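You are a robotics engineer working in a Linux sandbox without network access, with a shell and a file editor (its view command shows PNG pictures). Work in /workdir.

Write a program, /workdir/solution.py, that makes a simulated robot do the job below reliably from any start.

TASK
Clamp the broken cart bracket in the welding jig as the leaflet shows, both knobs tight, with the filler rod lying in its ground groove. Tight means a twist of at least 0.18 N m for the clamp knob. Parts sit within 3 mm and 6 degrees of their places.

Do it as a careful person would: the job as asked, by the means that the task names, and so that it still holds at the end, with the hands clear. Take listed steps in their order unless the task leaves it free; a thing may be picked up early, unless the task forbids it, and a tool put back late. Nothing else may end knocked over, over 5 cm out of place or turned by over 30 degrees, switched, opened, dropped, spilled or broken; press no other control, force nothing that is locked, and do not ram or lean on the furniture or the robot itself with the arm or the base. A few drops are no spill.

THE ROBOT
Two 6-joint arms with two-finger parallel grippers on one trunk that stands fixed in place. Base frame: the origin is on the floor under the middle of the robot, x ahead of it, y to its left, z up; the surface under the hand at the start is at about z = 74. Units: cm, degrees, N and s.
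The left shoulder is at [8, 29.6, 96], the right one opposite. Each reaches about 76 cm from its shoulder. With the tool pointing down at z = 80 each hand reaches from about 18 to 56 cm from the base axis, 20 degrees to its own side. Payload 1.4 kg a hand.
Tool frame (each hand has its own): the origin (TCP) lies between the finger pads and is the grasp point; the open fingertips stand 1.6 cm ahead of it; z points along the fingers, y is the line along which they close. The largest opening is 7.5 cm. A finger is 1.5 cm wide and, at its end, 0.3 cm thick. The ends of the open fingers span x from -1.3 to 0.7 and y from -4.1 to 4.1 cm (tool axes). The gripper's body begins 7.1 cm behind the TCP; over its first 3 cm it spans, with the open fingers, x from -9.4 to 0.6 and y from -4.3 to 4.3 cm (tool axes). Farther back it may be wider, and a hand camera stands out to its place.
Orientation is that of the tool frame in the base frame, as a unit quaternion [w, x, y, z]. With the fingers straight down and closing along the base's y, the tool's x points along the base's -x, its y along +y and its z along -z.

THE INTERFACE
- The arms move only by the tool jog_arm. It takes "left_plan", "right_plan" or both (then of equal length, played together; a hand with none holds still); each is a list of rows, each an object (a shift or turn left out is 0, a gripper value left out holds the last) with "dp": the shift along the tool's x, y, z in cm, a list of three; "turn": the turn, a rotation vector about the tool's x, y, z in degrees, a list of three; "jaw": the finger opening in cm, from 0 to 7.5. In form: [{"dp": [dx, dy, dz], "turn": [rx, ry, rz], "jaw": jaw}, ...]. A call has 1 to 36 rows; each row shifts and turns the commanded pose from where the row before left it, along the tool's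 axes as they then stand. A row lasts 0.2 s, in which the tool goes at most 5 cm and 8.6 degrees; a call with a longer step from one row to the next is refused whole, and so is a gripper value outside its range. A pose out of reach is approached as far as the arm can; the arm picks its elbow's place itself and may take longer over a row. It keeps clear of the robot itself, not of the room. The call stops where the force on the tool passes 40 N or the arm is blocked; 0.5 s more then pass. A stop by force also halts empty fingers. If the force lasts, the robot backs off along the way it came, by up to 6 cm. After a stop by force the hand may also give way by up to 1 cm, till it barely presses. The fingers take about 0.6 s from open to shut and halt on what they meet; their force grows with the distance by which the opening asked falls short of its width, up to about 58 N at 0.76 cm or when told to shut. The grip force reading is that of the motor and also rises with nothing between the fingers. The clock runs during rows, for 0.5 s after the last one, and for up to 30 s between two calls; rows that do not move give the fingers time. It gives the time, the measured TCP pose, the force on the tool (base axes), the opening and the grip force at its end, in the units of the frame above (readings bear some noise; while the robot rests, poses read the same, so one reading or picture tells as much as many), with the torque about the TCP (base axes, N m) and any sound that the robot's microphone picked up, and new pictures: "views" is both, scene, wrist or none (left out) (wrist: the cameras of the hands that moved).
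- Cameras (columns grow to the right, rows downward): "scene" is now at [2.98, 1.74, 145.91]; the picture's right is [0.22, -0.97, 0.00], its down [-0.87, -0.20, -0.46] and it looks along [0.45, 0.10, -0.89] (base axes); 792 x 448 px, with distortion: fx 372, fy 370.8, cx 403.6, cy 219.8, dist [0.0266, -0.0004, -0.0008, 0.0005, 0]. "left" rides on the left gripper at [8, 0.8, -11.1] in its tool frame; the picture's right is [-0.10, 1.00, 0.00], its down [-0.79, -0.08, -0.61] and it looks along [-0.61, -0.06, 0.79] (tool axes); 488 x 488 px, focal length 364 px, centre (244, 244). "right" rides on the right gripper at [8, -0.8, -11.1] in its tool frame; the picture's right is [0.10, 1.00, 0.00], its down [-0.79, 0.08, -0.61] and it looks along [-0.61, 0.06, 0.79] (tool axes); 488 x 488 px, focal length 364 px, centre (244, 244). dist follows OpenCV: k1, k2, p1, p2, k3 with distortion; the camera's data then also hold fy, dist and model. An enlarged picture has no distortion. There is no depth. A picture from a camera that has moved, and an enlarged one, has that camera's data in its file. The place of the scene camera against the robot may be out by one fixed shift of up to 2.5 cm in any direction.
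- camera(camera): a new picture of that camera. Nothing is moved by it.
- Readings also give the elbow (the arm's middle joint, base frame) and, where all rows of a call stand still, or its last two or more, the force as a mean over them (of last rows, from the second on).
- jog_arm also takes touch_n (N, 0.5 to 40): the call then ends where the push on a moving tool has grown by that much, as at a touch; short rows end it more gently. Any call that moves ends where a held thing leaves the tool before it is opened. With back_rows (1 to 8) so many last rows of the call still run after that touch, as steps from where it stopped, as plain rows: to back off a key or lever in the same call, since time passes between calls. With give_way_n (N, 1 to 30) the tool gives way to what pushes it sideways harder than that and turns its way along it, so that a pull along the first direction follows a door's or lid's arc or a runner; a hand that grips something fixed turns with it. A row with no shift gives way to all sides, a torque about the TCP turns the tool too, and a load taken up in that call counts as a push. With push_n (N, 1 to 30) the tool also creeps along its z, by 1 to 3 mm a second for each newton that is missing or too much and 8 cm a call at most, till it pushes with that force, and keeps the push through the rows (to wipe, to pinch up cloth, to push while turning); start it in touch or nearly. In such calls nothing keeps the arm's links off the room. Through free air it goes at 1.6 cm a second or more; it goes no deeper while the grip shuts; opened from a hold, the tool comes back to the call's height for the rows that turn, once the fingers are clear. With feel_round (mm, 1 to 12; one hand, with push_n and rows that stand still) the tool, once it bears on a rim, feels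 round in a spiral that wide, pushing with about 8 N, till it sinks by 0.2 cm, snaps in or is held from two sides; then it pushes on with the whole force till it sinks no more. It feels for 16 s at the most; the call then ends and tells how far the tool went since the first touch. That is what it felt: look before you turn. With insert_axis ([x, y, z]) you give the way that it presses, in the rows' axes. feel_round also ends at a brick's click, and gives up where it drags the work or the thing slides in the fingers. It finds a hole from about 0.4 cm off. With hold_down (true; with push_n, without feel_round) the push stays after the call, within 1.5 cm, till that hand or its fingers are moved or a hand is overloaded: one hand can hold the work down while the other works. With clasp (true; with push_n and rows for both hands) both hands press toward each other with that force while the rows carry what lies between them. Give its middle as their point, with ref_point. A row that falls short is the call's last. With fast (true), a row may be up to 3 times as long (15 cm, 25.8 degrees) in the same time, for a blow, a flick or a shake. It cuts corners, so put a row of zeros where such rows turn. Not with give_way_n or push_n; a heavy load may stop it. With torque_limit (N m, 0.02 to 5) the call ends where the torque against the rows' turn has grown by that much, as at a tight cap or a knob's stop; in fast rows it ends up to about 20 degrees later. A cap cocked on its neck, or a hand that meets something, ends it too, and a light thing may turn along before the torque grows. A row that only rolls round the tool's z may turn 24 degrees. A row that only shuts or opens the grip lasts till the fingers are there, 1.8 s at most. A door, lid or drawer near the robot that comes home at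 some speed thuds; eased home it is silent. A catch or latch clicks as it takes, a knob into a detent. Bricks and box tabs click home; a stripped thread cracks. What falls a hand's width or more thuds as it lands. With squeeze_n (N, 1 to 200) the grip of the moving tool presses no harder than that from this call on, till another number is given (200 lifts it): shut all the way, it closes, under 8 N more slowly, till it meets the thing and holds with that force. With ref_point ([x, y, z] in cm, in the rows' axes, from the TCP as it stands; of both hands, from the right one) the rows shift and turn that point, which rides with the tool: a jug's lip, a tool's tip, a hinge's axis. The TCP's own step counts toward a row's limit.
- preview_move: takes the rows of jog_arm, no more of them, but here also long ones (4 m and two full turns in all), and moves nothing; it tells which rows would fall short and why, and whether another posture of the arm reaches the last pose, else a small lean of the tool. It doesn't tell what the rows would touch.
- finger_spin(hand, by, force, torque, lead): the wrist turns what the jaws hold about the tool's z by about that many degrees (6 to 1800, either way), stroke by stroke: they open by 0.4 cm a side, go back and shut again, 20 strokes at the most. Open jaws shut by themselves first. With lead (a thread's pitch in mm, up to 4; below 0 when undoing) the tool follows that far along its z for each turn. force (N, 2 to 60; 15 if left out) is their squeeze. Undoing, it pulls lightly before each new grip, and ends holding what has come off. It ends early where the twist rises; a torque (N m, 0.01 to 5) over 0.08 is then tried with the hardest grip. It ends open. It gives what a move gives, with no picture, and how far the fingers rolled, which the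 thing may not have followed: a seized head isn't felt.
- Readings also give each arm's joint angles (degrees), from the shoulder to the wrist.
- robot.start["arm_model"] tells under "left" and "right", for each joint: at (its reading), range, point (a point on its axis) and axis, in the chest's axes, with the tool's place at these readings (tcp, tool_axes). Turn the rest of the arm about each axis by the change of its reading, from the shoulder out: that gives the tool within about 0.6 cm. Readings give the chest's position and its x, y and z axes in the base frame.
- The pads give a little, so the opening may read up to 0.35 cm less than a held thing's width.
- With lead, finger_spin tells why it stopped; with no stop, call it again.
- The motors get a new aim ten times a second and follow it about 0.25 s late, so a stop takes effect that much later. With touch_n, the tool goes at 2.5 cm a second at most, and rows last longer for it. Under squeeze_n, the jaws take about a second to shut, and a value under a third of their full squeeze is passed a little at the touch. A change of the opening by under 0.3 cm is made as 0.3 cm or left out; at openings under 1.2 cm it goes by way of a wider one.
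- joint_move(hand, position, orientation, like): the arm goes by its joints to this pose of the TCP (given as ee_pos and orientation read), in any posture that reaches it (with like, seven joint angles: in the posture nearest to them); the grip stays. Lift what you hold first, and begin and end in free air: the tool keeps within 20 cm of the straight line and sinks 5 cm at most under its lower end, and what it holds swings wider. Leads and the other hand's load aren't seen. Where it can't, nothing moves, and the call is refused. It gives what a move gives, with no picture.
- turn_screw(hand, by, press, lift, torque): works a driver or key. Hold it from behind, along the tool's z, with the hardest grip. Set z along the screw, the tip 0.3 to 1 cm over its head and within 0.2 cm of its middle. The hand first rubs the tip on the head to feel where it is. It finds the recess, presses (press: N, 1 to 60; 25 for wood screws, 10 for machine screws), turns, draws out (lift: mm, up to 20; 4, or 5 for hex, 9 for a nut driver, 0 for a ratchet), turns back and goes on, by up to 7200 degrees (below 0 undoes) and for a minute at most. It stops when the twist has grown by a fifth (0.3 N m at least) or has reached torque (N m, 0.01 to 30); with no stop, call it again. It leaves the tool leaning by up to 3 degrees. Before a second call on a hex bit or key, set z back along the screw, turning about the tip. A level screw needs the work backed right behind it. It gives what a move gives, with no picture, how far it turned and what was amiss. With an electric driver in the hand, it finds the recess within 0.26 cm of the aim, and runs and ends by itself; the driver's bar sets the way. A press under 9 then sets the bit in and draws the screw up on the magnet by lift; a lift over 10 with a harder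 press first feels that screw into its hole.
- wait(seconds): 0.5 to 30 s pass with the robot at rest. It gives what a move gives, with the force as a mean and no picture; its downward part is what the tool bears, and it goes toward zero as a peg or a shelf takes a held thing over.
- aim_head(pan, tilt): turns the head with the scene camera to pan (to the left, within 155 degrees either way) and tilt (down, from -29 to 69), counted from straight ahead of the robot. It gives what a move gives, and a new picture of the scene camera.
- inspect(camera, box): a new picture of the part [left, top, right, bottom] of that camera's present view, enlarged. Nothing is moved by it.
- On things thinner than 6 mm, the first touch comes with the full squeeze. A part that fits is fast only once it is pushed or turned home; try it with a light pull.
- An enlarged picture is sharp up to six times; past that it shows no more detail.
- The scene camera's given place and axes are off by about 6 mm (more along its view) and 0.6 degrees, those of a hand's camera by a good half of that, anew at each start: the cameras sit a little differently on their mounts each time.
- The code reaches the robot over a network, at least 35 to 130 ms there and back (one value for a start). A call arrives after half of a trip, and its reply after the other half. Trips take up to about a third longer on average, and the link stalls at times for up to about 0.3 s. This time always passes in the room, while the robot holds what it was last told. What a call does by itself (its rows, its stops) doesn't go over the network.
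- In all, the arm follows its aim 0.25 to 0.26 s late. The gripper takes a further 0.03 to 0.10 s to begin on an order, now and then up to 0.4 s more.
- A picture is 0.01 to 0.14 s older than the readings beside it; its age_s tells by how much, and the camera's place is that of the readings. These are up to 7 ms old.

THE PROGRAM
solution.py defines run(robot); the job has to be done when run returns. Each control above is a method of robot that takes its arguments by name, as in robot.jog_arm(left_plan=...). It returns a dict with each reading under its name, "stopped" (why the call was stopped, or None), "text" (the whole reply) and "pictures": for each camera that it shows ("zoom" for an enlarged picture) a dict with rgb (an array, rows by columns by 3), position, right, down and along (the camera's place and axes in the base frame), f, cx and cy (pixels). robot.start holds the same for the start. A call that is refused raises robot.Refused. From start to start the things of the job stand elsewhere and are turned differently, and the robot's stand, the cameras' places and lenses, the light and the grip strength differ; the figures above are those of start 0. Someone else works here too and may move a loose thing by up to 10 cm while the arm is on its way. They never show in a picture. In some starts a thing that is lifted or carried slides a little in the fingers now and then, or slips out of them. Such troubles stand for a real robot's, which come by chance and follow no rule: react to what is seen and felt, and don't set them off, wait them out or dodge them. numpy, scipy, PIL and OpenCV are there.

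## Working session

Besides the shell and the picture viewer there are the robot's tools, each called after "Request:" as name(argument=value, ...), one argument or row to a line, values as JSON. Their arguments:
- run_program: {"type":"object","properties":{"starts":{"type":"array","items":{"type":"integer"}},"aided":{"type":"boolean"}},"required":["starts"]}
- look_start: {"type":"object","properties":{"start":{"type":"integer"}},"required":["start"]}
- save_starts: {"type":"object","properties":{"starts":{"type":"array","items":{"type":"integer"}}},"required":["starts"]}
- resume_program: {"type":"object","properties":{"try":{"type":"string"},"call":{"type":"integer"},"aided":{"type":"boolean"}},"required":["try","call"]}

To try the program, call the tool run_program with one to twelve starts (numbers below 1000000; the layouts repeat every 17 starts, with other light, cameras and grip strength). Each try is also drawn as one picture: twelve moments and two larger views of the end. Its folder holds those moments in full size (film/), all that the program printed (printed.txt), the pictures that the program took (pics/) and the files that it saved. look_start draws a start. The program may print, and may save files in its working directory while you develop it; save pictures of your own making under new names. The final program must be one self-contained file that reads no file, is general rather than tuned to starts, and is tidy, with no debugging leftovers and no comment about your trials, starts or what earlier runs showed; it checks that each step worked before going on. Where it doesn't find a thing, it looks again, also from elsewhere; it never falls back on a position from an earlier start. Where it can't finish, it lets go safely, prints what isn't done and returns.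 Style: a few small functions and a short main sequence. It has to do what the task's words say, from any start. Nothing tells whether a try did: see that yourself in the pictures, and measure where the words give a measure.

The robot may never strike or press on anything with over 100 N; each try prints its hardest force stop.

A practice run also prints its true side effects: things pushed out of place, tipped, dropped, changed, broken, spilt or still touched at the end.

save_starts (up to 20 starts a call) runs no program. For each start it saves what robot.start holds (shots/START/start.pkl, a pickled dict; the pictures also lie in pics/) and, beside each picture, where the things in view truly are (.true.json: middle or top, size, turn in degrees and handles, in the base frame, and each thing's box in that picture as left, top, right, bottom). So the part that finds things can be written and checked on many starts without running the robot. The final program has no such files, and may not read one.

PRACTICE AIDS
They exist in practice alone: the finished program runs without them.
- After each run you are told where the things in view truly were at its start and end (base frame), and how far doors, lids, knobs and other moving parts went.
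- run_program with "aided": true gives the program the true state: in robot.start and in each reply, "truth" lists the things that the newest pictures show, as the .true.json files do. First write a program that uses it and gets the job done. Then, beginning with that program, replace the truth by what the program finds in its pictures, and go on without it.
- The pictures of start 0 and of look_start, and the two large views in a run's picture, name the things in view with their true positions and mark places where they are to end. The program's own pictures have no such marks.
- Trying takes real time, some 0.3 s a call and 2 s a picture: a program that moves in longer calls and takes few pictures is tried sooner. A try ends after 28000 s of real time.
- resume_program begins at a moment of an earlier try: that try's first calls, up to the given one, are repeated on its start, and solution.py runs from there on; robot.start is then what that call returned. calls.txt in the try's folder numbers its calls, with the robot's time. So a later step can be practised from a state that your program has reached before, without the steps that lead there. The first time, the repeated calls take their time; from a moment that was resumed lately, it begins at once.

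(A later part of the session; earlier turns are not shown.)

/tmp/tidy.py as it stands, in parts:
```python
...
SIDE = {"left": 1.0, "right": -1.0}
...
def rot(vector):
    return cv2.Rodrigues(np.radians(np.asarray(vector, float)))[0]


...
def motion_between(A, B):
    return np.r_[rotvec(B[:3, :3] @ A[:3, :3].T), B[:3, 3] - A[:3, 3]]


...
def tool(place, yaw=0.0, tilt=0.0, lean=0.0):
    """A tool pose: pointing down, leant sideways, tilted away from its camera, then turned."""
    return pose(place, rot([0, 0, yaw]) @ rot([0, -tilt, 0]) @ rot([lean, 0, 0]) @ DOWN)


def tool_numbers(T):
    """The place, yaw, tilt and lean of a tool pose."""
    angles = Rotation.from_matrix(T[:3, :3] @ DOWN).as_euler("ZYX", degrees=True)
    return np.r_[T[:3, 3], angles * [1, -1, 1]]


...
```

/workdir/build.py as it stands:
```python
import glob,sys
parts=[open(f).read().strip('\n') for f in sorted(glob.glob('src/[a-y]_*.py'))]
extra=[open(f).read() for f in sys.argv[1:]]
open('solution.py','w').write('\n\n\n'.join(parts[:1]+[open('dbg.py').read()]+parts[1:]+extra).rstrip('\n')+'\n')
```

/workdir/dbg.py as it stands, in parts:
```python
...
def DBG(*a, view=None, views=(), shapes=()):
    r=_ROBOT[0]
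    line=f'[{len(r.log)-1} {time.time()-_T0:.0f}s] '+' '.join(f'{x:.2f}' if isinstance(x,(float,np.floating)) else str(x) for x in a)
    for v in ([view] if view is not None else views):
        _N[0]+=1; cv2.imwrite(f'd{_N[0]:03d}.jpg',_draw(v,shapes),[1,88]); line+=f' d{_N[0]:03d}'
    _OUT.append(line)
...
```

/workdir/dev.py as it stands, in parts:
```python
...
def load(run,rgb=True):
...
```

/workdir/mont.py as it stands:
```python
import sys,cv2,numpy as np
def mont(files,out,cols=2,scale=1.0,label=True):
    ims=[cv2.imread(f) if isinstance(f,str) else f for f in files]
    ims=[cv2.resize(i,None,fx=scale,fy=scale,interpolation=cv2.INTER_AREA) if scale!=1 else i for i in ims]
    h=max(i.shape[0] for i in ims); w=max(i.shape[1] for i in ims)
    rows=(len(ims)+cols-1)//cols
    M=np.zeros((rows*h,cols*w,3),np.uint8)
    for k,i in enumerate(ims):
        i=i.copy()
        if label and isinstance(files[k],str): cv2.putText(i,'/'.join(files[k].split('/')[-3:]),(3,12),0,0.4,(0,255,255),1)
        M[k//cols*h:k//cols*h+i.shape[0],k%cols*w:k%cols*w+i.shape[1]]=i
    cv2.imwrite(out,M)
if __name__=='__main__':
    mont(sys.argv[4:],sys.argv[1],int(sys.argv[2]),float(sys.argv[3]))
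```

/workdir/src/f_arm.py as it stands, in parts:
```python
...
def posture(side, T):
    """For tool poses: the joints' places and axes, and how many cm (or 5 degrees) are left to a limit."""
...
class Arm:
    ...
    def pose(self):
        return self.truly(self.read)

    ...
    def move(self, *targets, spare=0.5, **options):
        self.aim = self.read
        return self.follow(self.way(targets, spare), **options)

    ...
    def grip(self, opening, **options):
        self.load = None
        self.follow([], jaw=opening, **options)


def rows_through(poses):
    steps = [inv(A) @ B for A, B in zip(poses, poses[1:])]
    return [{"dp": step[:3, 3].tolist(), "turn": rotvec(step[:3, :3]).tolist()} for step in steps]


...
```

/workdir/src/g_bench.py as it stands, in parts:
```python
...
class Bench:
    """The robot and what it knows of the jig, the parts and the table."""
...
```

```bash
cd /workdir && awk '/STEP knob right/{p=1} p' runs/033_start132/dbg.txt | grep -v "spent\|miss \|swing" | cut -c1-230 | head -70
```

```text
[601 1111s] STEP knob right 11.06 [ 75.6  -22.13  76.69   2.4   58.     0.  ] [38.19  3.91 76.69  6.   58.    0.  ] twist 0.00 [-0.7   0.75  2.69] 5.21
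[601 1111s]    travel right [ 75.6  -22.13  80.64   2.4   58.     0.  ] hits 0 3 cruise 80.66
[605 1116s]    locate knob 0.53 [-0.19  0.72  3.57  0.4   0.13  0.  ] d103
[607 1118s]    locate knob 0.52 [-0.46  2.17  7.88  0.2  -0.26 -0.08] d104
[608 1119s]    short ['right hand out of reach, approached as far as the arm can: row 3 (row 3: the arm is stretched; short by 0.4 cm and 2.0 degrees)'] [-0.3   1.46  4.55  0.36 -0.99 -1.19]
[609 1120s]    short ['right hand out of reach, approached as far as the arm can: row 2 (row 2: the arm is stretched; short by 0.5 cm and 2.0 degrees)'] [-0.25  1.6   4.01  0.28 -0.14 -0.97]
[610 1121s]    gripped 0.00 3.41 3.41 [-3.21  1.73 -2.37  0.74 -0.21  0.8 ] [-0.4  0.4  7.7]
[611 1121s] TROUBLE the fingers missed the knob
[613 1125s]    travel right [ 22. -32. 107.  25.  36.  -0.] hits 0 3 cruise 107.00
[619 1133s]    found knob 0.63 (array([ 77.18, -21.98]), 58)
[623 1163s]    travel right [ 67.17 -26.83  83.09  21.08  45.     0.  ] hits 0 3 cruise 83.09
[624 1164s]    travel right [ 67.17 -26.83  83.09  21.08  45.     0.  ] hits 0 3 cruise 83.09
[628 1169s]    travel right [ 66.43 -20.43  83.09  -8.92  45.    -0.  ] hits 0 3 cruise 83.09
[629 1170s]    travel right [ 66.43 -20.43  83.09  -8.92  45.    -0.  ] hits 0 3 cruise 83.09
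[632 1173s]    travel right [ 22. -32. 107.  25.  36.  -0.] hits 0 3 cruise 107.00
[634 1183s]    examined knob [ 78.75 -22.25  75.  ] 0.75 [ 76.63 -22.12  74.02] [-0.01  0.03  1.  ] -0.00 17 d105 d106 d107
[636 1188s]    travel left [48.85  1.94 87.62  5.07 15.    0.  ] hits 0 3 cruise 87.62
[637 1189s]    travel left [48.85  1.94 87.62  5.07 15.    0.  ] hits 0 3 cruise 87.62
[641 1193s]    travel left [ 52.6    7.42  87.62 -64.93  15.     0.  ] hits 0 3 cruise 87.62
[642 1194s]    travel left [ 52.6    7.42  87.62 -64.93  15.     0.  ] hits 0 3 cruise 87.62
[645 1198s]    travel left [ 22.  32. 107. -25.  36.   0.] hits 0 3 cruise 107.00
[647 1214s]    examined knob [54.64  2.   75.  ] 0.66 [ 77.11 -21.94  74.13] [0.01 0.01 1.  ] 0.12 58 d108 d109 d110
[649 1245s] STEP knob right 12.90 [ 75.64 -22.23  76.69   0.84  58.     0.  ] [ 39.16 -22.98  76.69 -66.    58.    -0.  ] twist 0.00 [0.49 0.89 2.69] 5.21
[649 1246s]    travel right [ 75.64 -22.23  80.64   0.84  58.     0.  ] hits 0 3 cruise 80.66
[653 1252s]    locate knob 0.53 [-0.19  0.7   4.53  0.4   0.11 -0.02] d111
[655 1255s]    locate knob 0.54 [-0.3   2.01  8.29  0.24 -0.24 -0.05] d112
[656 1257s]    short ['right hand out of reach, approached as far as the arm can: row 3 (row 3: the arm is stretched; short by 0.4 cm and 2.0 degrees)'] [ 0.06  1.02  5.35  0.47 -0.71 -0.92]
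[657 1257s]    short ['right hand out of reach, approached as far as the arm can: row 2 (row 2: the arm is stretched; short by 0.4 cm and 2.0 degrees)'] [-0.11  2.47  4.25 -0.08 -0.19 -1.54]
[658 1259s]    stop jog_arm stopped in row 1 (right hand): the force on the tool passed its limit at 41 N (the readings are from after the stop); the commanded pose is now the measured one
[658 1259s]    short ['stopped in row 1 (right hand): the force on the tool passed its limit at 41 N (the readings are from after the stop); the commanded pose is now the measured one'] [-0.44  7.64 -0.13 -2.15 -0.11 -4.71]
[658 1259s]    gripped 3.28 3.41 3.41 [-3.6   2.54 -2.25  1.43 -0.2   0.78] [ 1.  -0.3 -1.1]
[659 1263s]    travel right [ 39.17 -23.01  80.32 -66.    60.54  -0.  ] hits 0 3 cruise 82.80
[662 1269s]    put down 0.43 [-1.85 -1.15  1.76 -0.15  0.2   0.39] d113
[664 1272s]       sink 0.46 [ 0.   -0.    0.    0.03  0.04 -0.51] [ 0.  -0.3  0. ] [0.05 0.03 0.  ]
[665 1273s]       sink 0.46 [ 0.01 -0.    0.   -0.03  0.01 -0.37] [ 0.5 -1.4 -0.8] [-0.01  0.03  0.02]
[667 1275s]    travel right [ 22. -32. 107.  25.  36.  -0.] hits 0 3 cruise 107.00
[673 1283s]    found knob 0.63 (array([ 41.94, -26.23]), 25)
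[675 1288s] STEP knob right 1.85 [ 41.66 -27.01  76.62  78.84  40.     0.  ] [56.3  -2.93 82.72 66.41 40.    0.  ] twist 0.00 [-0.58 -0.59  2.62] 5.21
[675 1288s]    travel right [ 41.66 -27.01  80.92  78.84  40.     0.  ] hits 3 3 cruise 80.93
[678 1294s]    locate knob 0.26 [ 0.36 -0.08 -5.92 -0.14  0.9   0.2 ] d114
[678 1294s] TROUBLE the knob is not where it was
[680 1296s]    travel right [ 22. -32. 107.  25.  36.  -0.] hits 2 3 cruise 107.00
[688 1307s] STEP knob right 2.05 [ 41.34 -26.97  76.48  42.89  50.     0.  ] [56.13 -2.96 82.58 42.41 50.   -0.  ] twist 0.00 [-0.85 -0.41  2.48] 5.21
[688 1307s]    travel right [ 41.34 -26.97  80.78  42.89  50.     0.  ] hits 0 3 cruise 80.82
[691 1312s]    locate knob 0.30 [-1.48 -0.83  2.4  -1.56  0.07  1.93] d115
[691 1312s] TROUBLE the knob is not where it was
[693 1314s]    travel right [ 22. -32. 107.  25.  36.  -0.] hits 0 3 cruise 107.00
[701 1324s] STEP knob right 2.85 [ 41.66 -27.02  76.62  78.91  40.     0.  ] [56.3  -2.93 82.72 66.41 40.    0.  ] twist 0.00 [-0.58 -0.59  2.62] 5.21
[701 1325s]    travel right [ 41.66 -27.02  80.92  78.91  40.     0.  ] hits 13 3 cruise 80.92
[704 1330s]    locate knob 0.26 [ 0.36 -0.21 -5.63 -0.13  0.87  0.19] d116
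[704 1330s] TROUBLE the knob is not where it was
[706 1332s]    travel right [ 22. -32. 107.  25.  36.  -0.] hits 12 3 cruise 107.00
[714 1342s] STEP knob right 3.05 [ 41.34 -26.97  76.48  42.91  50.     0.  ] [56.13 -2.96 82.58 42.41 50.   -0.  ] twist 0.00 [-0.85 -0.41  2.48] 5.21
[714 1343s]    travel right [ 41.34 -26.97  80.78  42.91  50.     0.  ] hits 0 3 cruise 80.82
[717 1347s]    locate knob 0.28 [-1.13  0.25  2.12 -1.35  0.27  1.84] d117
[717 1347s] TROUBLE the knob is not where it was
[719 1349s]    travel right [ 22. -32. 107.  25.  36.  -0.] hits 0 3 cruise 107.00
```

```bash
cd /workdir && R=runs/033_start132; python3 mont.py v/a.png 4 0.65 $R/d103.jpg $R/d104.jpg $R/d111.jpg $R/d112.jpg $R/d113.jpg $R/d114.jpg $R/d115.jpg $R/d105.jpg; for d in runs/0[23]*_start*; do s=${d##*start}; if [ $((s%17)) = 13 ] && [ -f $d/dbg.txt ]; then echo $d; grep -A7 "STEP knob right [0-9.]* \[ *7[0-9]" $d/dbg.txt | grep -v travel | cut -c1-200; fi; done
```

```text
runs/024_start13
runs/026_start13
runs/028_start13
[528 931s] STEP knob right 13.28 [ 75.69 -21.05  76.74   4.22  58.     0.  ] [37.74  4.13 76.74  6.   58.    0.  ] twist 0.00 [-1.08  1.33  2.74] 5.13
[531 937s]    locate knob 0.54 [-0.14  0.58  3.14 -0.55 -0.2   0.05] d090
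[533 939s]    locate knob 0.56 [ 0.07  0.33  2.07 -0.09 -0.32 -0.2 ] d091
[535 941s]    gripped 0.00 3.33 3.33 [-0.14 -0.28  0.28 -0.02 -0.05  0.  ] [-5.3 -0.9  0.7]
[536 942s] TROUBLE the fingers missed the knob
[544 953s]    found knob 0.55 None
runs/028_start30
[589 1013s] STEP knob right 13.17 [ 74.95 -21.11  76.74   4.    58.     0.  ] [37.24  2.38 76.74  6.   58.    0.  ] twist 0.00 [-1.08  1.33  2.74] 5.13
[592 1018s]    locate knob 0.50 [-0.02  0.74  1.73 -0.47 -0.11 -0.22] d095
[594 1020s]    locate knob 0.44 [ 0.01  0.44  2.88 -0.17 -0.3  -0.12] d096
[596 1022s]    gripped 3.26 3.33 3.33 [ 0.06 -0.   -0.12 -0.01  0.01 -0.02] [-1.6  0.6  0.5]
[600 1031s]    put down 0.56 [ 0.26  0.15 -0.48 -0.01 -0.12  0.08] d097
[602 1034s]       sink 0.51 [ 0.23 -0.24 -0.14  0.12  0.04 -0.41] [-0.6  0.1  1.3] [-0.02  0.01  0.02]
runs/032_start115
[579 954s] STEP knob right 11.28 [ 74.76 -22.2   76.69   2.55  58.     0.  ] [40.   -4.01 76.69 90.   58.    0.  ] twist 0.00 [ 0.12 -1.01  2.69] 5.21
[582 959s]    locate knob 0.54 [0.17 0.49 2.17 0.48 0.2  0.01] d095
[584 960s]    locate knob 0.07 [-0.    0.07  0.08 -0.03 -0.02 -0.15] d096
[584 960s] TROUBLE the knob is not where it was
[592 968s]    found knob 0.64 (array([ 76.42, -21.93]), -10)
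--
[625 1058s] STEP knob right 11.26 [ 74.8  -22.21  76.69   3.83  58.     0.  ] [37.45  5.07 76.69 18.   58.    0.  ] twist 0.00 [-0.92 -0.43  2.69] 5.21
[628 1062s]    locate knob 0.53 [ 0.02  0.58  1.55  0.55  0.13 -0.03] d104
[630 1063s]    locate knob 0.21 [ 1.    0.17 -3.47 -0.32  0.3  -0.38] d105
[630 1063s] TROUBLE the knob is not where it was
[638 1071s]    found knob 0.63 (array([ 76.43, -21.92]), 58)
--
[668 1155s] STEP knob right 12.13 [ 74.4  -22.24  76.69   2.34  58.     0.  ] [38.5  -4.36 76.69 90.   58.    0.  ] twist 0.00 [ 0.12 -1.36  2.69] 5.21
[671 1160s]    locate knob 0.55 [-0.14  0.6   2.73  0.39  0.16  0.02] d112
[673 1162s]    locate knob 0.54 [ 0.16  0.42  3.91  0.11 -0.24 -0.16] d113
[676 1165s]    gripped 3.23 3.41 3.41 [ 0.06 -0.21  0.11 -0.26  0.06 -0.01] [-0.2 -1.2  2.4]
[680 1174s]    put down 0.58 [ 0.   -0.28 -0.03  0.01 -0.12  0.21] d114
[682 1176s]       sink 0.54 [ 1.36 -0.5   0.52  0.02  0.22 -0.06] [-1.7 -0.7  6.5] [-0.2   0.01 -0.1 ]
runs/033_start132
[601 1111s] STEP knob right 11.06 [ 75.6  -22.13  76.69   2.4   58.     0.  ] [38.19  3.91 76.69  6.   58.    0.  ] twist 0.00 [-0.7   0.75  2.69] 5.21
[605 1116s]    locate knob 0.53 [-0.19  0.72  3.57  0.4   0.13  0.  ] d103
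[607 1118s]    locate knob 0.52 [-0.46  2.17  7.88  0.2  -0.26 -0.08] d104
[608 1119s]    short ['right hand out of reach, approached as far as the arm can: row 3 (row 3: the arm is stretched; short by 0.4 cm and 2.0 degrees)'] [-0.3   1.46  4.55  0.36 -0.99 -1.19]
[609 1120s]    short ['right hand out of reach, approached as far as the arm can: row 2 (row 2: the arm is stretched; short by 0.5 cm and 2.0 degrees)'] [-0.25  1.6   4.01  0.28 -0.14 -0.97]
[610 1121s]    gripped 0.00 3.41 3.41 [-3.21  1.73 -2.37  0.74 -0.21  0.8 ] [-0.4  0.4  7.7]
[611 1121s] TROUBLE the fingers missed the knob
--
[649 1245s] STEP knob right 12.90 [ 75.64 -22.23  76.69   0.84  58.     0.  ] [ 39.16 -22.98  76.69 -66.    58.    -0.  ] twist 0.00 [0.49 0.89 2.69] 5.21
[653 1252s]    locate knob 0.53 [-0.19  0.7   4.53  0.4   0.11 -0.02] d111
[655 1255s]    locate knob 0.54 [-0.3   2.01  8.29  0.24 -0.24 -0.05] d112
[656 1257s]    short ['right hand out of reach, approached as far as the arm can: row 3 (row 3: the arm is stretched; short by 0.4 cm and 2.0 degrees)'] [ 0.06  1.02  5.35  0.47 -0.71 -0.92]
[657 1257s]    short ['right hand out of reach, approached as far as the arm can: row 2 (row 2: the arm is stretched; short by 0.4 cm and 2.0 degrees)'] [-0.11  2.47  4.25 -0.08 -0.19 -1.54]
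[658 1259s]    stop jog_arm stopped in row 1 (right hand): the force on the tool passed its limit at 41 N (the readings are from after the stop); the commanded pose is now the measured one
[658 1259s]    short ['stopped in row 1 (right hand): the force on the tool passed its limit at 41 N (the readings are from after the stop); the commanded pose is now the measured one'] [-0.44  7.64 -
runs/033_start149
[681 1196s] STEP knob right 16.30 [ 74.95 -22.51  76.69  -6.25  58.     0.  ] [ 40.19  -3.46  76.69 108.    58.     0.  ] twist 45.00 [ 0.31 -0.96  2.69] 5.29
[685 1204s]    locate knob 0.52 [-0.4   0.78  0.67  0.8   0.11 -0.34] d119
[686 1205s]    short ['right hand out of reach, approached as far as the arm can: row 3 (row 3: the arm is stretched; short by 0.8 cm and 0.0 degrees)'] [-0.43  1.69 -0.05  0.14 -0.45 -1.69]
[687 1206s]    locate knob 0.24 [ 0.79 -1.04 -2.08 -0.59  0.21  0.39] d120
[687 1206s] TROUBLE the knob is not where it was
[695 1218s]    found knob 0.62 (array([ 76.84, -22.22]), 58)
--
[725 1321s] STEP knob right 11.18 [ 75.07 -22.67  76.69   3.37  58.     0.  ] [37.94  3.66 76.69  6.   58.    0.  ] twist 0.00 [-0.7   0.75  2.69] 5.21
[729 1328s]    locate knob 0.51 [-0.15  0.66  1.95  0.4   0.05 -0.29] d127
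[731 1330s]    locate knob 0.43 [ 0.09  0.48  5.39  0.28 -0.22 -0.02] d128
[732 1331s]    short ['right hand out of reach, approached as far as the arm can: row 4 (row 4: the arm is stretched; short by 0.5 cm and 1.0 degrees)'] [ 0.24  1.3   1.14  0.21 -0.47 -1.12]
[733 1332s]    short ['right hand out of reach, approached as far as the arm can: row 2 (row 2: the arm is stretched; short by 0.7 cm and 1.0 degrees)'] [-0.02 -0.37  0.38  0.49  0.04  0.06]
[734 1333s]    gripped 3.23 3.41 3.41 [-0.26 -0.33 -0.3  -0.29 -0.05  0.38] [0.1 0.3 0.5]
```

View /workdir/v/a.png

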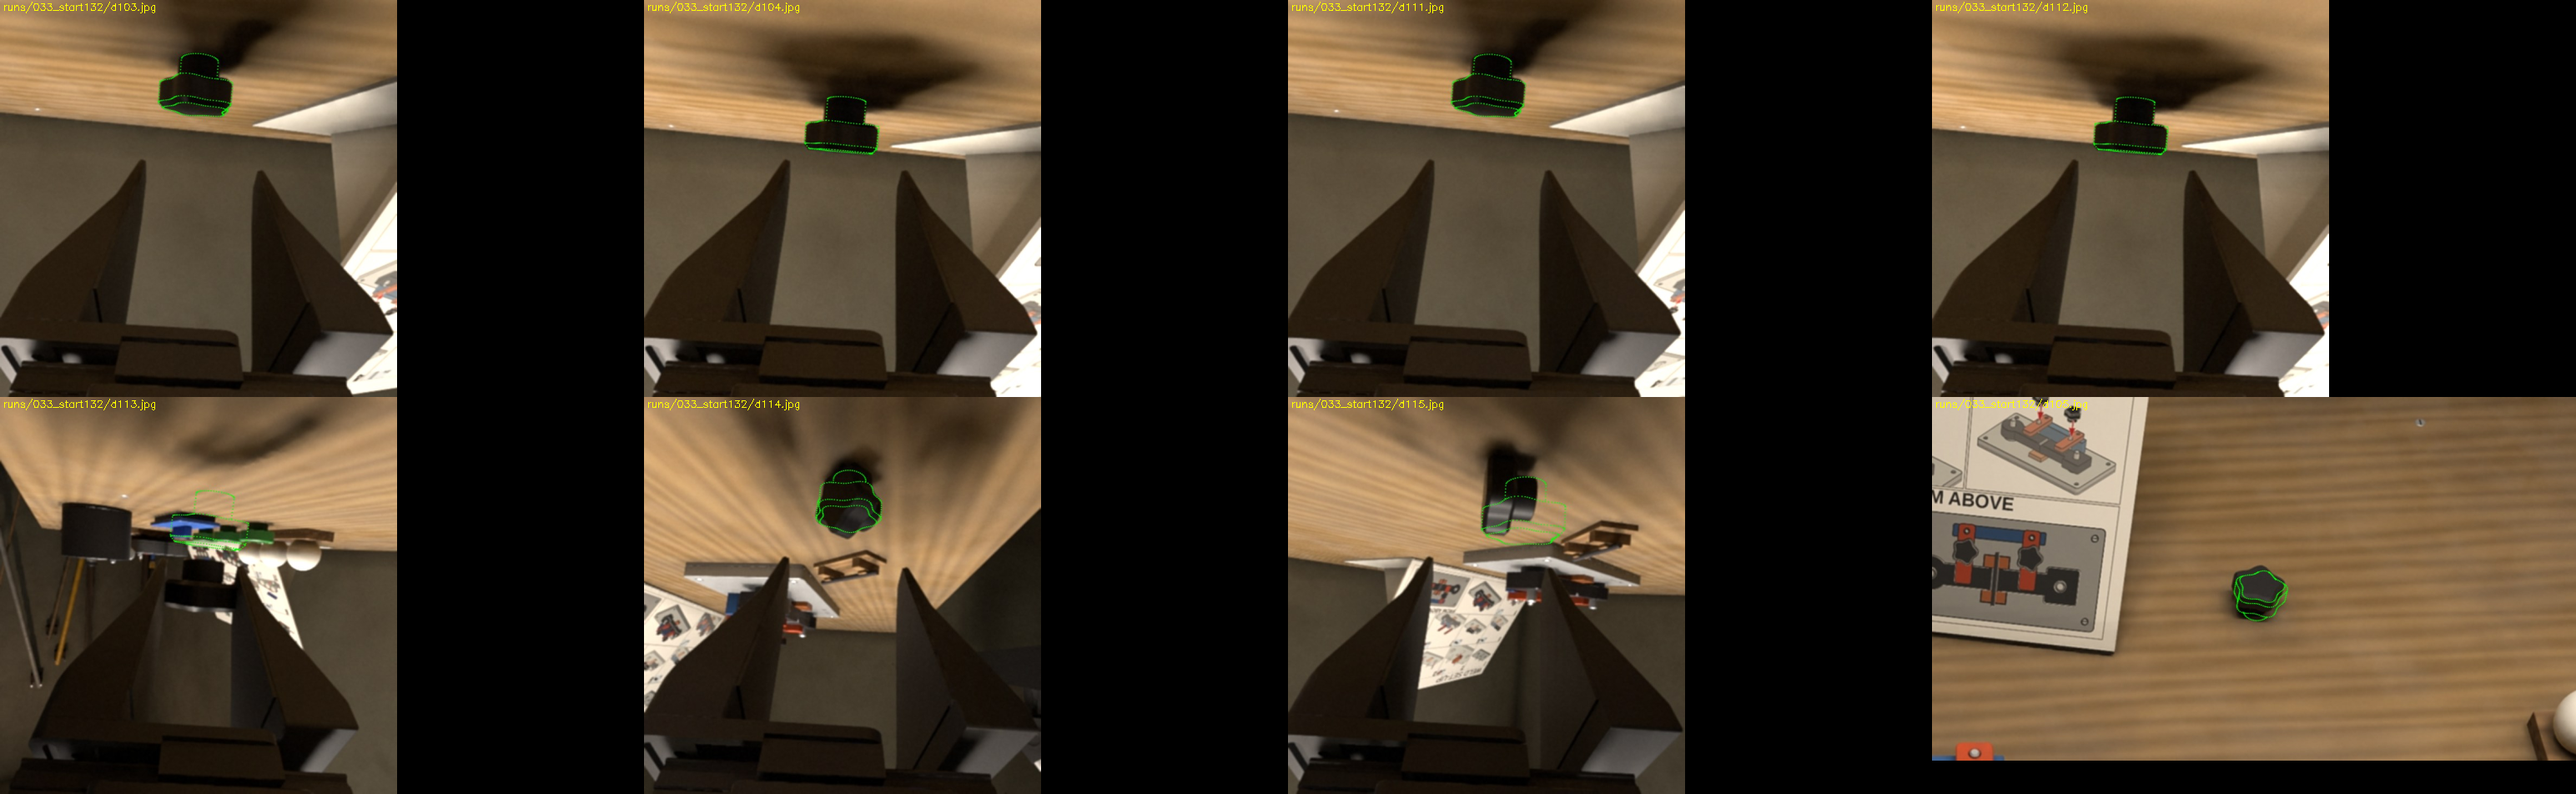

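```bash
cd /workdir && cat > t39.py <<'E'
from dev import *
import sys
run,name,a,b=sys.argv[1],sys.argv[2],int(sys.argv[3]),int(sys.argv[4])
L=load(run,False)
def readpose(r,name):
    w,x,y,z=r[name+'_orientation']; return pose(r[name+'_ee_pos'],Rotation.from_quat([x,y,z,w]).as_matrix())
last=None
for k,(n,arg,r) in enumerate(L[:b+1]):
    if n=='jog_arm' and k>=a and name+'_plan' in arg:
        T=T0=readpose(last,name)
        for row in arg[name+'_plan']: T=T@pose(row['dp'],rot(row['turn']))
        R=readpose(r,name)
        print(k,len(arg[name+'_plan']),'t',r['clock'],'asked',motion_between(T0,T),'got',tool_numbers(R),'spare %.2f'%posture(SIDE[name],R)[2],r[name+'_wrist_force'],r[name+'_joint angles'],[l[:150] for l in r['text'].split('\n') if 'row' in l])
    if name+'_ee_pos' in r and n!='preview_move': last=r
E
python3 t39.py 033_start132 right 650 660; python3 t39.py 033_start132 right 603 611;  python3 t39.py 033_start149 right 727 735
```

```text
651 36 t 1097.5 asked [  1.46 -21.51 -23.53  54.29   8.83 -25.88] got [ 75.06 -21.71  79.24   7.76  54.02  -4.6 ] spare 0.88 [3.4, 1.5, -1.5] [8.0, 78.7, 0.0, 34.8, 12.4, 94.9, 0.2] []
652 3 t 1098.7 asked [0. 0. 0. 0. 0. 0.] got [ 75.06 -21.71  79.24   7.76  54.02  -4.6 ] spare 0.88 [3.5, -0.4, -0.1] [8.0, 78.7, 0.0, 34.8, 12.4, 94.9, 0.2] []
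654 14 t 1102.5 asked [ 0.29 -0.23  3.94  0.81 -0.42 -1.91] got [ 75.94 -22.08  77.21  10.77  54.46  -3.87] spare 0.24 [1.9, 0.0, -0.9] [6.8, 86.3, 0.0, 24.3, 15.0, 90.6, -2.4] []
656 16 t 1104.0 asked [ 0.08  1.97  8.64  0.29 -0.37 -1.44] got [ 76.11 -22.29  77.2   13.95  54.23  -4.06] spare 0.03 [0.8, 0.2, -0.7] [6.0, 89.4, 0.0, 17.7, 18.7, 87.5, -4.6] ['right hand out of reach, approached as far as the arm can: row 3 (row 3: the arm is stretched; short by 0.4 cm and 2.0 degrees)']
657 15 t 1105.0 asked [ 0.09  1.79  5.61  0.14 -0.16 -1.43] got [ 76.33 -22.26  77.31  15.35  54.93  -4.11] spare 0.00 [-1.6, -0.6, 2.3] [5.7, 90.7, 0.0, 15.3, 19.1, 86.2, -5.5] ['right hand out of reach, approached as far as the arm can: row 2 (row 2: the arm is stretched; short by 0.4 cm and 2.0 degrees)']
658 1 t 1107.0 asked [0. 0. 0. 0. 0. 0.] got [ 78.48 -22.15  82.02  18.44  62.37  -7.57] spare 0.02 [1.0, -0.3, -1.1] [5.7, 87.7, 0.0, 16.1, 13.7, 86.2, -5.9] ['stopped in row 1 (right hand): the force on the tool passed its limit at 41 N (the readings are from after the stop); the commanded pose is now the me']
659 15 t 1110.7 asked [ 0.    0.    0.   -0.07 -0.03  3.  ] got [ 78.59 -22.19  86.18  18.98  63.52  -8.15] spare 0.01 [-1.0, -0.7, -0.5] [5.6, 84.3, 0.0, 14.6, 17.4, 86.1, -5.9] []
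603 36 t 981.8 asked [  2.16 -21.47 -21.83  54.15   8.94 -26.02] got [ 75.01 -21.4   79.26   8.9   54.18  -4.04] spare 0.97 [3.5, -0.6, -1.2] [7.9, 78.1, 0.0, 36.2, 11.4, 93.2, -0.6] []
604 3 t 983.1 asked [0. 0. 0. 0. 0. 0.] got [ 75.01 -21.4   79.27   8.9   54.18  -4.04] spare 0.97 [4.0, 0.1, -0.5] [7.9, 78.1, 0.0, 36.2, 11.4, 93.2, -0.6] []
606 14 t 987.1 asked [-0.03 -0.14  2.94  0.83 -0.58 -1.91] got [ 75.84 -21.89  77.25  11.76  54.15  -4.35] spare 0.24 [0.5, 0.4, -0.6] [6.9, 85.9, 0.0, 24.8, 15.1, 90.4, -2.8] []
608 16 t 988.8 asked [ 0.31  1.95  8.22  0.32 -0.42 -1.48] got [ 76.24 -22.12  77.43  14.58  54.71  -3.68] spare 0.01 [-0.1, -0.5, -0.2] [5.9, 89.5, 0.0, 17.4, 18.4, 86.7, -5.1] ['right hand out of reach, approached as far as the arm can: row 3 (row 3: the arm is stretched; short by 0.4 cm and 2.0 degrees)']
609 15 t 989.8 asked [-0.41  2.37  4.86 -0.06 -0.19 -1.65] got [ 75.9  -22.17  76.75  15.35  53.93  -3.57] spare 0.09 [-2.0, -0.5, -0.3] [5.7, 88.6, 0.0, 20.2, 17.3, 85.7, -5.7] ['right hand out of reach, approached as far as the arm can: row 2 (row 2: the arm is stretched; short by 0.5 cm and 2.0 degrees)']
610 1 t 990.9 asked [0. 0. 0. 0. 0. 0.] got [ 77.68 -21.85  79.68  17.3   59.63  -5.44] spare 0.00 [-0.4, 0.4, 7.7] [5.8, 89.7, 0.0, 15.3, 15.3, 85.5, -5.9] []
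611 1 t 992.1 asked [0. 0. 0. 0. 0. 0.] got [ 75.91 -22.12  76.23  15.49  53.76  -3.1 ] spare -0.02 [-0.4, -0.5, -1.5] [5.7, 91.0, 0.0, 16.4, 18.9, 85.2, -5.9] []
727 36 t 1166.6 asked [  2.47 -22.06 -21.14  53.52   8.38 -25.52] got [ 75.09 -21.78  79.39  11.1   54.23  -5.05] spare 0.99 [4.1, 0.9, -0.9] [7.4, 77.8, 0.0, 36.6, 11.2, 92.0, -2.2] []
728 3 t 1167.7 asked [0. 0. 0. 0. 0. 0.] got [ 75.11 -21.8   79.39  11.1   54.23  -5.05] spare 0.98 [1.9, 1.5, -0.8] [7.4, 77.9, 0.0, 36.5, 11.3, 92.0, -2.2] []
730 14 t 1171.3 asked [ 0.49 -0.32  1.18  0.93 -0.22 -2.07] got [ 76.02 -21.96  77.46  10.85  54.87  -3.96] spare 0.28 [4.4, 0.4, -1.0] [6.8, 85.3, 0.0, 26.1, 13.6, 90.7, -2.2] []
732 15 t 1173.1 asked [ 0.19  0.59  5.92  0.4  -0.34 -1.75] got [ 76.75 -22.13  77.18  15.81  56.35  -4.45] spare -0.02 [-0.7, 0.5, 0.2] [5.8, 90.8, 0.0, 16.4, 16.4, 86.1, -5.5] ['right hand out of reach, approached as far as the arm can: row 4 (row 4: the arm is stretched; short by 0.5 cm and 1.0 degrees)']
733 13 t 1174.1 asked [-0.07  2.07  1.37 -0.31 -0.16 -1.47] got [ 75.95 -22.33  75.65  15.89  53.99  -3.34] spare 0.01 [0.1, 0.6, 0.4] [5.4, 91.8, 0.0, 16.3, 18.1, 84.9, -6.1] ['right hand out of reach, approached as far as the arm can: row 2 (row 2: the arm is stretched; short by 0.7 cm and 1.0 degrees)']
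734 1 t 1175.1 asked [0. 0. 0. 0. 0. 0.] got [ 76.1  -22.3   75.94  15.84  54.51  -3.39] spare 0.02 [0.1, 0.3, 0.5] [5.4, 91.6, 0.0, 16.2, 17.8, 84.9, -6.1] []
735 15 t 1178.6 asked [ 0.    0.    0.   -0.1  -0.02  3.  ] got [ 75.85 -22.25  78.42  15.73  54.1   -3.28] spare 0.20 [2.4, 0.4, -0.7] [5.5, 85.2, 0.0, 23.4, 17.4, 84.9, -6.1] []
```

```bash
cd /workdir && cat > x10.py <<'E'
@logged
def run(robot):
    bench = Bench(robot)
    for arm in bench.arms:
        arm.move(arm.home, rest=4)
    arm = bench.arms[0]
    def ok(T, jaw=None):
        rows = rows_through([arm.read, pose((8, 0, 0)) @ T, T])
        if jaw is not None: rows[0]["jaw"] = jaw
        t = robot.preview_move(left_plan=rows)["text"]
        return "short" not in t, t
    def limit(z, yaw, tilt, jaw=None):
        lo, hi = 10, 34
        for _ in range(7):
            mid = (lo + hi) / 2
            if ok(tool((mid, 8, z), yaw, tilt), jaw)[0]: hi = mid
            else: lo = mid
        return hi
    for opening in (1.5, 4.5, 7.5):
        arm.grip(opening)
        for jaw in (None, 7.5 if opening < 5 else 1.5):
            DBG('open', arm.opening, 'row jaw', jaw, [limit(76, yaw, 0, jaw) for yaw in (-90, 54)])
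        for z, yaw, tilt in ((76, 70, 10), (76, -45, 0), (76, 0, 0), (76, 0, -20), (79, -90, 0), (82, -90, 0), (85, -90, 0), (82, 54, 0), (76, -90, 30)):
            x = limit(z, yaw, tilt)
            DBG('   ', z, yaw, tilt, x, ok(tool((x - 0.3, 8, z), yaw, tilt))[1][:120])
E
python3 build.py x10.py
```

```text
(no output)
```

Request:
run_program(
  starts=[114],
)

```text
start 114: the program ran to its end; ended at 27 s after 307 calls; force stops 0; side effects: none; picture: runs/034_start114/film.png
truly, at the start (base frame, cm): backing block middle [31.4, 4.3, 75.0], turned -83.0 degrees; heel bar middle [33.9, -30.8, 75.4], turned 146.0 degrees; locating pin middle [36.9, 30.2, 77.2], turned -82.0 degrees; locating pin middle [37.6, 25.8, 77.2], turned -82.0 degrees; round bracket half middle [21.2, 13.3, 75.0], turned 68.0 degrees; square bracket half middle [49.4, -31.4, 75.0], turned 130.0 degrees; clamp strap middle [33.6, 15.9, 74.5], turned 57.0 degrees; clamp strap middle [53.2, 18.6, 74.5], turned 14.0 degrees; filler rod middle [28.2, -22.3, 75.6], turned -61.0 degrees; clamp knob middle [31.6, -4.3, 75.1], turned -63.0 degrees; clamp knob middle [29.1, -13.6, 75.1], turned 159.0 degrees; pin block middle [37.2, 28.0, 75.1], turned -82.0 degrees; rod rest middle [28.2, -22.3, 74.8], turned -61.0 degrees
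truly, at the end (base frame, cm): backing block middle [31.4, 4.3, 75.0], turned -83.0 degrees; heel bar middle [33.9, -30.8, 75.4], turned 146.0 degrees; locating pin middle [36.9, 30.2, 77.2], turned -82.0 degrees; locating pin middle [37.6, 25.8, 77.2], turned -82.0 degrees; round bracket half middle [21.2, 13.3, 75.0], turned 68.0 degrees; square bracket half middle [49.4, -31.4, 75.0], turned 130.0 degrees; clamp strap middle [33.6, 15.9, 74.5], turned 57.0 degrees; clamp strap middle [53.2, 18.6, 74.5], turned 14.0 degrees; filler rod middle [28.2, -22.3, 75.6], turned -61.0 degrees; clamp knob middle [31.6, -4.3, 75.1], turned -63.0 degrees; clamp knob middle [29.1, -13.6, 75.1], turned 159.0 degrees; rod rest middle [28.2, -22.3, 74.8], turned -61.0 degrees; pin block middle [37.2, 28.0, 75.1], turned -82.0 degrees; drink holder middle [27.5, -53.8, 76.8], turned -90.0 degrees; console lid middle [36.5, -49.5, 75.2], turned -90.0 degrees; ball cup middle [44.5, -45.5, 75.1], turned -90.0 degrees
```

```bash
cd /workdir && cut -c1-200 runs/034_start114/dbg.txt
```

```text
[19 7s] open 1.46 row jaw None [20.125, 19.375]
[33 9s] open 1.46 row jaw 7.50 [20.125, 19.375]
[41 10s]     76 70 10 23.69 left hand would fall short: row 2 (row 2: joint 6 at its end (1 is at the shoulder); short by 0.6 cm and 0.0 degrees; no
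[49 11s]     76 -45 0 18.62 left hand would fall short: row 2 (row 2: the arm would meet the robot's body; short by 0.6 cm and 0.0 degrees; no clear
[57 12s]     76 0 0 16.56 left hand would fall short: row 2 (row 2: the arm would meet the robot's body; short by 0.6 cm and 0.0 degrees; no clear
[65 14s]     76 0 -20 15.44 left hand would fall short: row 2 (row 2: the arm would meet the robot's body; short by 0.5 cm and 0.0 degrees; no clear
[73 15s]     79 -90 0 19.19 left hand would fall short: row 2 (row 2: the arm would meet the robot's body; short by 0.5 cm and 0.0 degrees; no clear
[81 16s]     82 -90 0 18.44 left hand would fall short: row 2 (row 2: the arm would meet the robot's body; short by 0.5 cm and 0.0 degrees; no clear
[89 17s]     85 -90 0 17.31 left hand would fall short: row 2 (row 2: the arm would meet the robot's body; short by 0.5 cm and 0.0 degrees; no clear
[97 18s]     82 54 0 18.25 left hand would fall short: row 2 (row 2: the arm would meet the robot's body; short by 0.5 cm and 0.0 degrees; no clear
[105 19s]     76 -90 30 19.94 left hand would fall short: row 2 (row 2: the arm would meet the robot's body; short by 0.5 cm and 0.0 degrees; no clear
[120 22s] open 4.45 row jaw None [20.875, 20.3125]
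[134 24s] open 4.45 row jaw 7.50 [20.875, 20.3125]
[142 25s]     76 70 10 23.69 left hand would fall short: row 2 (row 2: joint 6 at its end (1 is at the shoulder); short by 0.7 cm and 0.0 degrees; no
[150 26s]     76 -45 0 19.94 left hand would fall short: row 2 (row 2: the arm would meet the robot's body; short by 0.6 cm and 0.0 degrees; no clear
[158 27s]     76 0 0 16.94 left hand would fall short: row 2 (row 2: the arm would meet the robot's body; short by 0.5 cm and 0.0 degrees; no clear
[166 28s]     76 0 -20 15.62 left hand would fall short: row 2 (row 2: the arm would meet the robot's body; short by 0.5 cm and 0.0 degrees; no clear
[174 29s]     79 -90 0 20.88 left hand would fall short: row 2 (row 2: the arm would meet the robot's body; short by 0.5 cm and 0.0 degrees; no clear
[182 30s]     82 -90 0 20.12 left hand would fall short: row 2 (row 2: the arm would meet the robot's body; short by 0.5 cm and 0.0 degrees; no clear
[190 32s]     85 -90 0 19.00 left hand would fall short: row 2 (row 2: the arm would meet the robot's body; short by 0.5 cm and 0.0 degrees; no clear
[198 33s]     82 54 0 19.75 left hand would fall short: row 2 (row 2: the arm would meet the robot's body; short by 0.5 cm and 0.0 degrees; no clear
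[206 34s]     76 -90 30 21.06 left hand would fall short: row 2 (row 2: the arm would meet the robot's body; short by 0.5 cm and 0.0 degrees; no clear
[221 37s] open 7.45 row jaw None [22.375, 21.4375]
[235 38s] open 7.45 row jaw 1.50 [22.375, 21.4375]
[243 39s]     76 70 10 23.69 left hand would fall short: row 2 (row 2: joint 6 at its end (1 is at the shoulder); short by 0.6 cm and 0.0 degrees; no
[251 40s]     76 -45 0 21.06 left hand would fall short: row 2 (row 2: the arm would meet the robot's body; short by 0.5 cm and 0.0 degrees; no clear
[259 41s]     76 0 0 16.75 left hand would fall short: row 2 (row 2: the arm would meet the robot's body; short by 0.6 cm and 0.0 degrees; no clear
[267 42s]     76 0 -20 15.62 left hand would fall short: row 2 (row 2: the arm would meet the robot's body; short by 0.5 cm and 0.0 degrees; no clear
[275 43s]     79 -90 0 22.38 left hand would fall short: row 2 (row 2: the arm would meet the robot's body; short by 0.5 cm and 0.0 degrees; no clear
[283 45s]     82 -90 0 21.62 left hand would fall short: row 2 (row 2: the arm would meet the robot's body; short by 0.5 cm and 0.0 degrees; no clear
[291 46s]     85 -90 0 20.50 left hand would fall short: row 2 (row 2: the arm would meet the robot's body; short by 0.5 cm and 0.0 degrees; no clear
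[299 47s]     82 54 0 20.88 left hand would fall short: row 2 (row 2: the arm would meet the robot's body; short by 0.5 cm and 0.0 degrees; no clear
[307 48s]     76 -90 30 22.38 left hand would fall short: row 2 (row 2: the arm would meet the robot's body; short by 0.5 cm and 0.0 degrees; no clear
[307 48s] spent {'camera': (2, 1), 'jog_arm': (5, 5), 'preview_move': (300, 41)}
```

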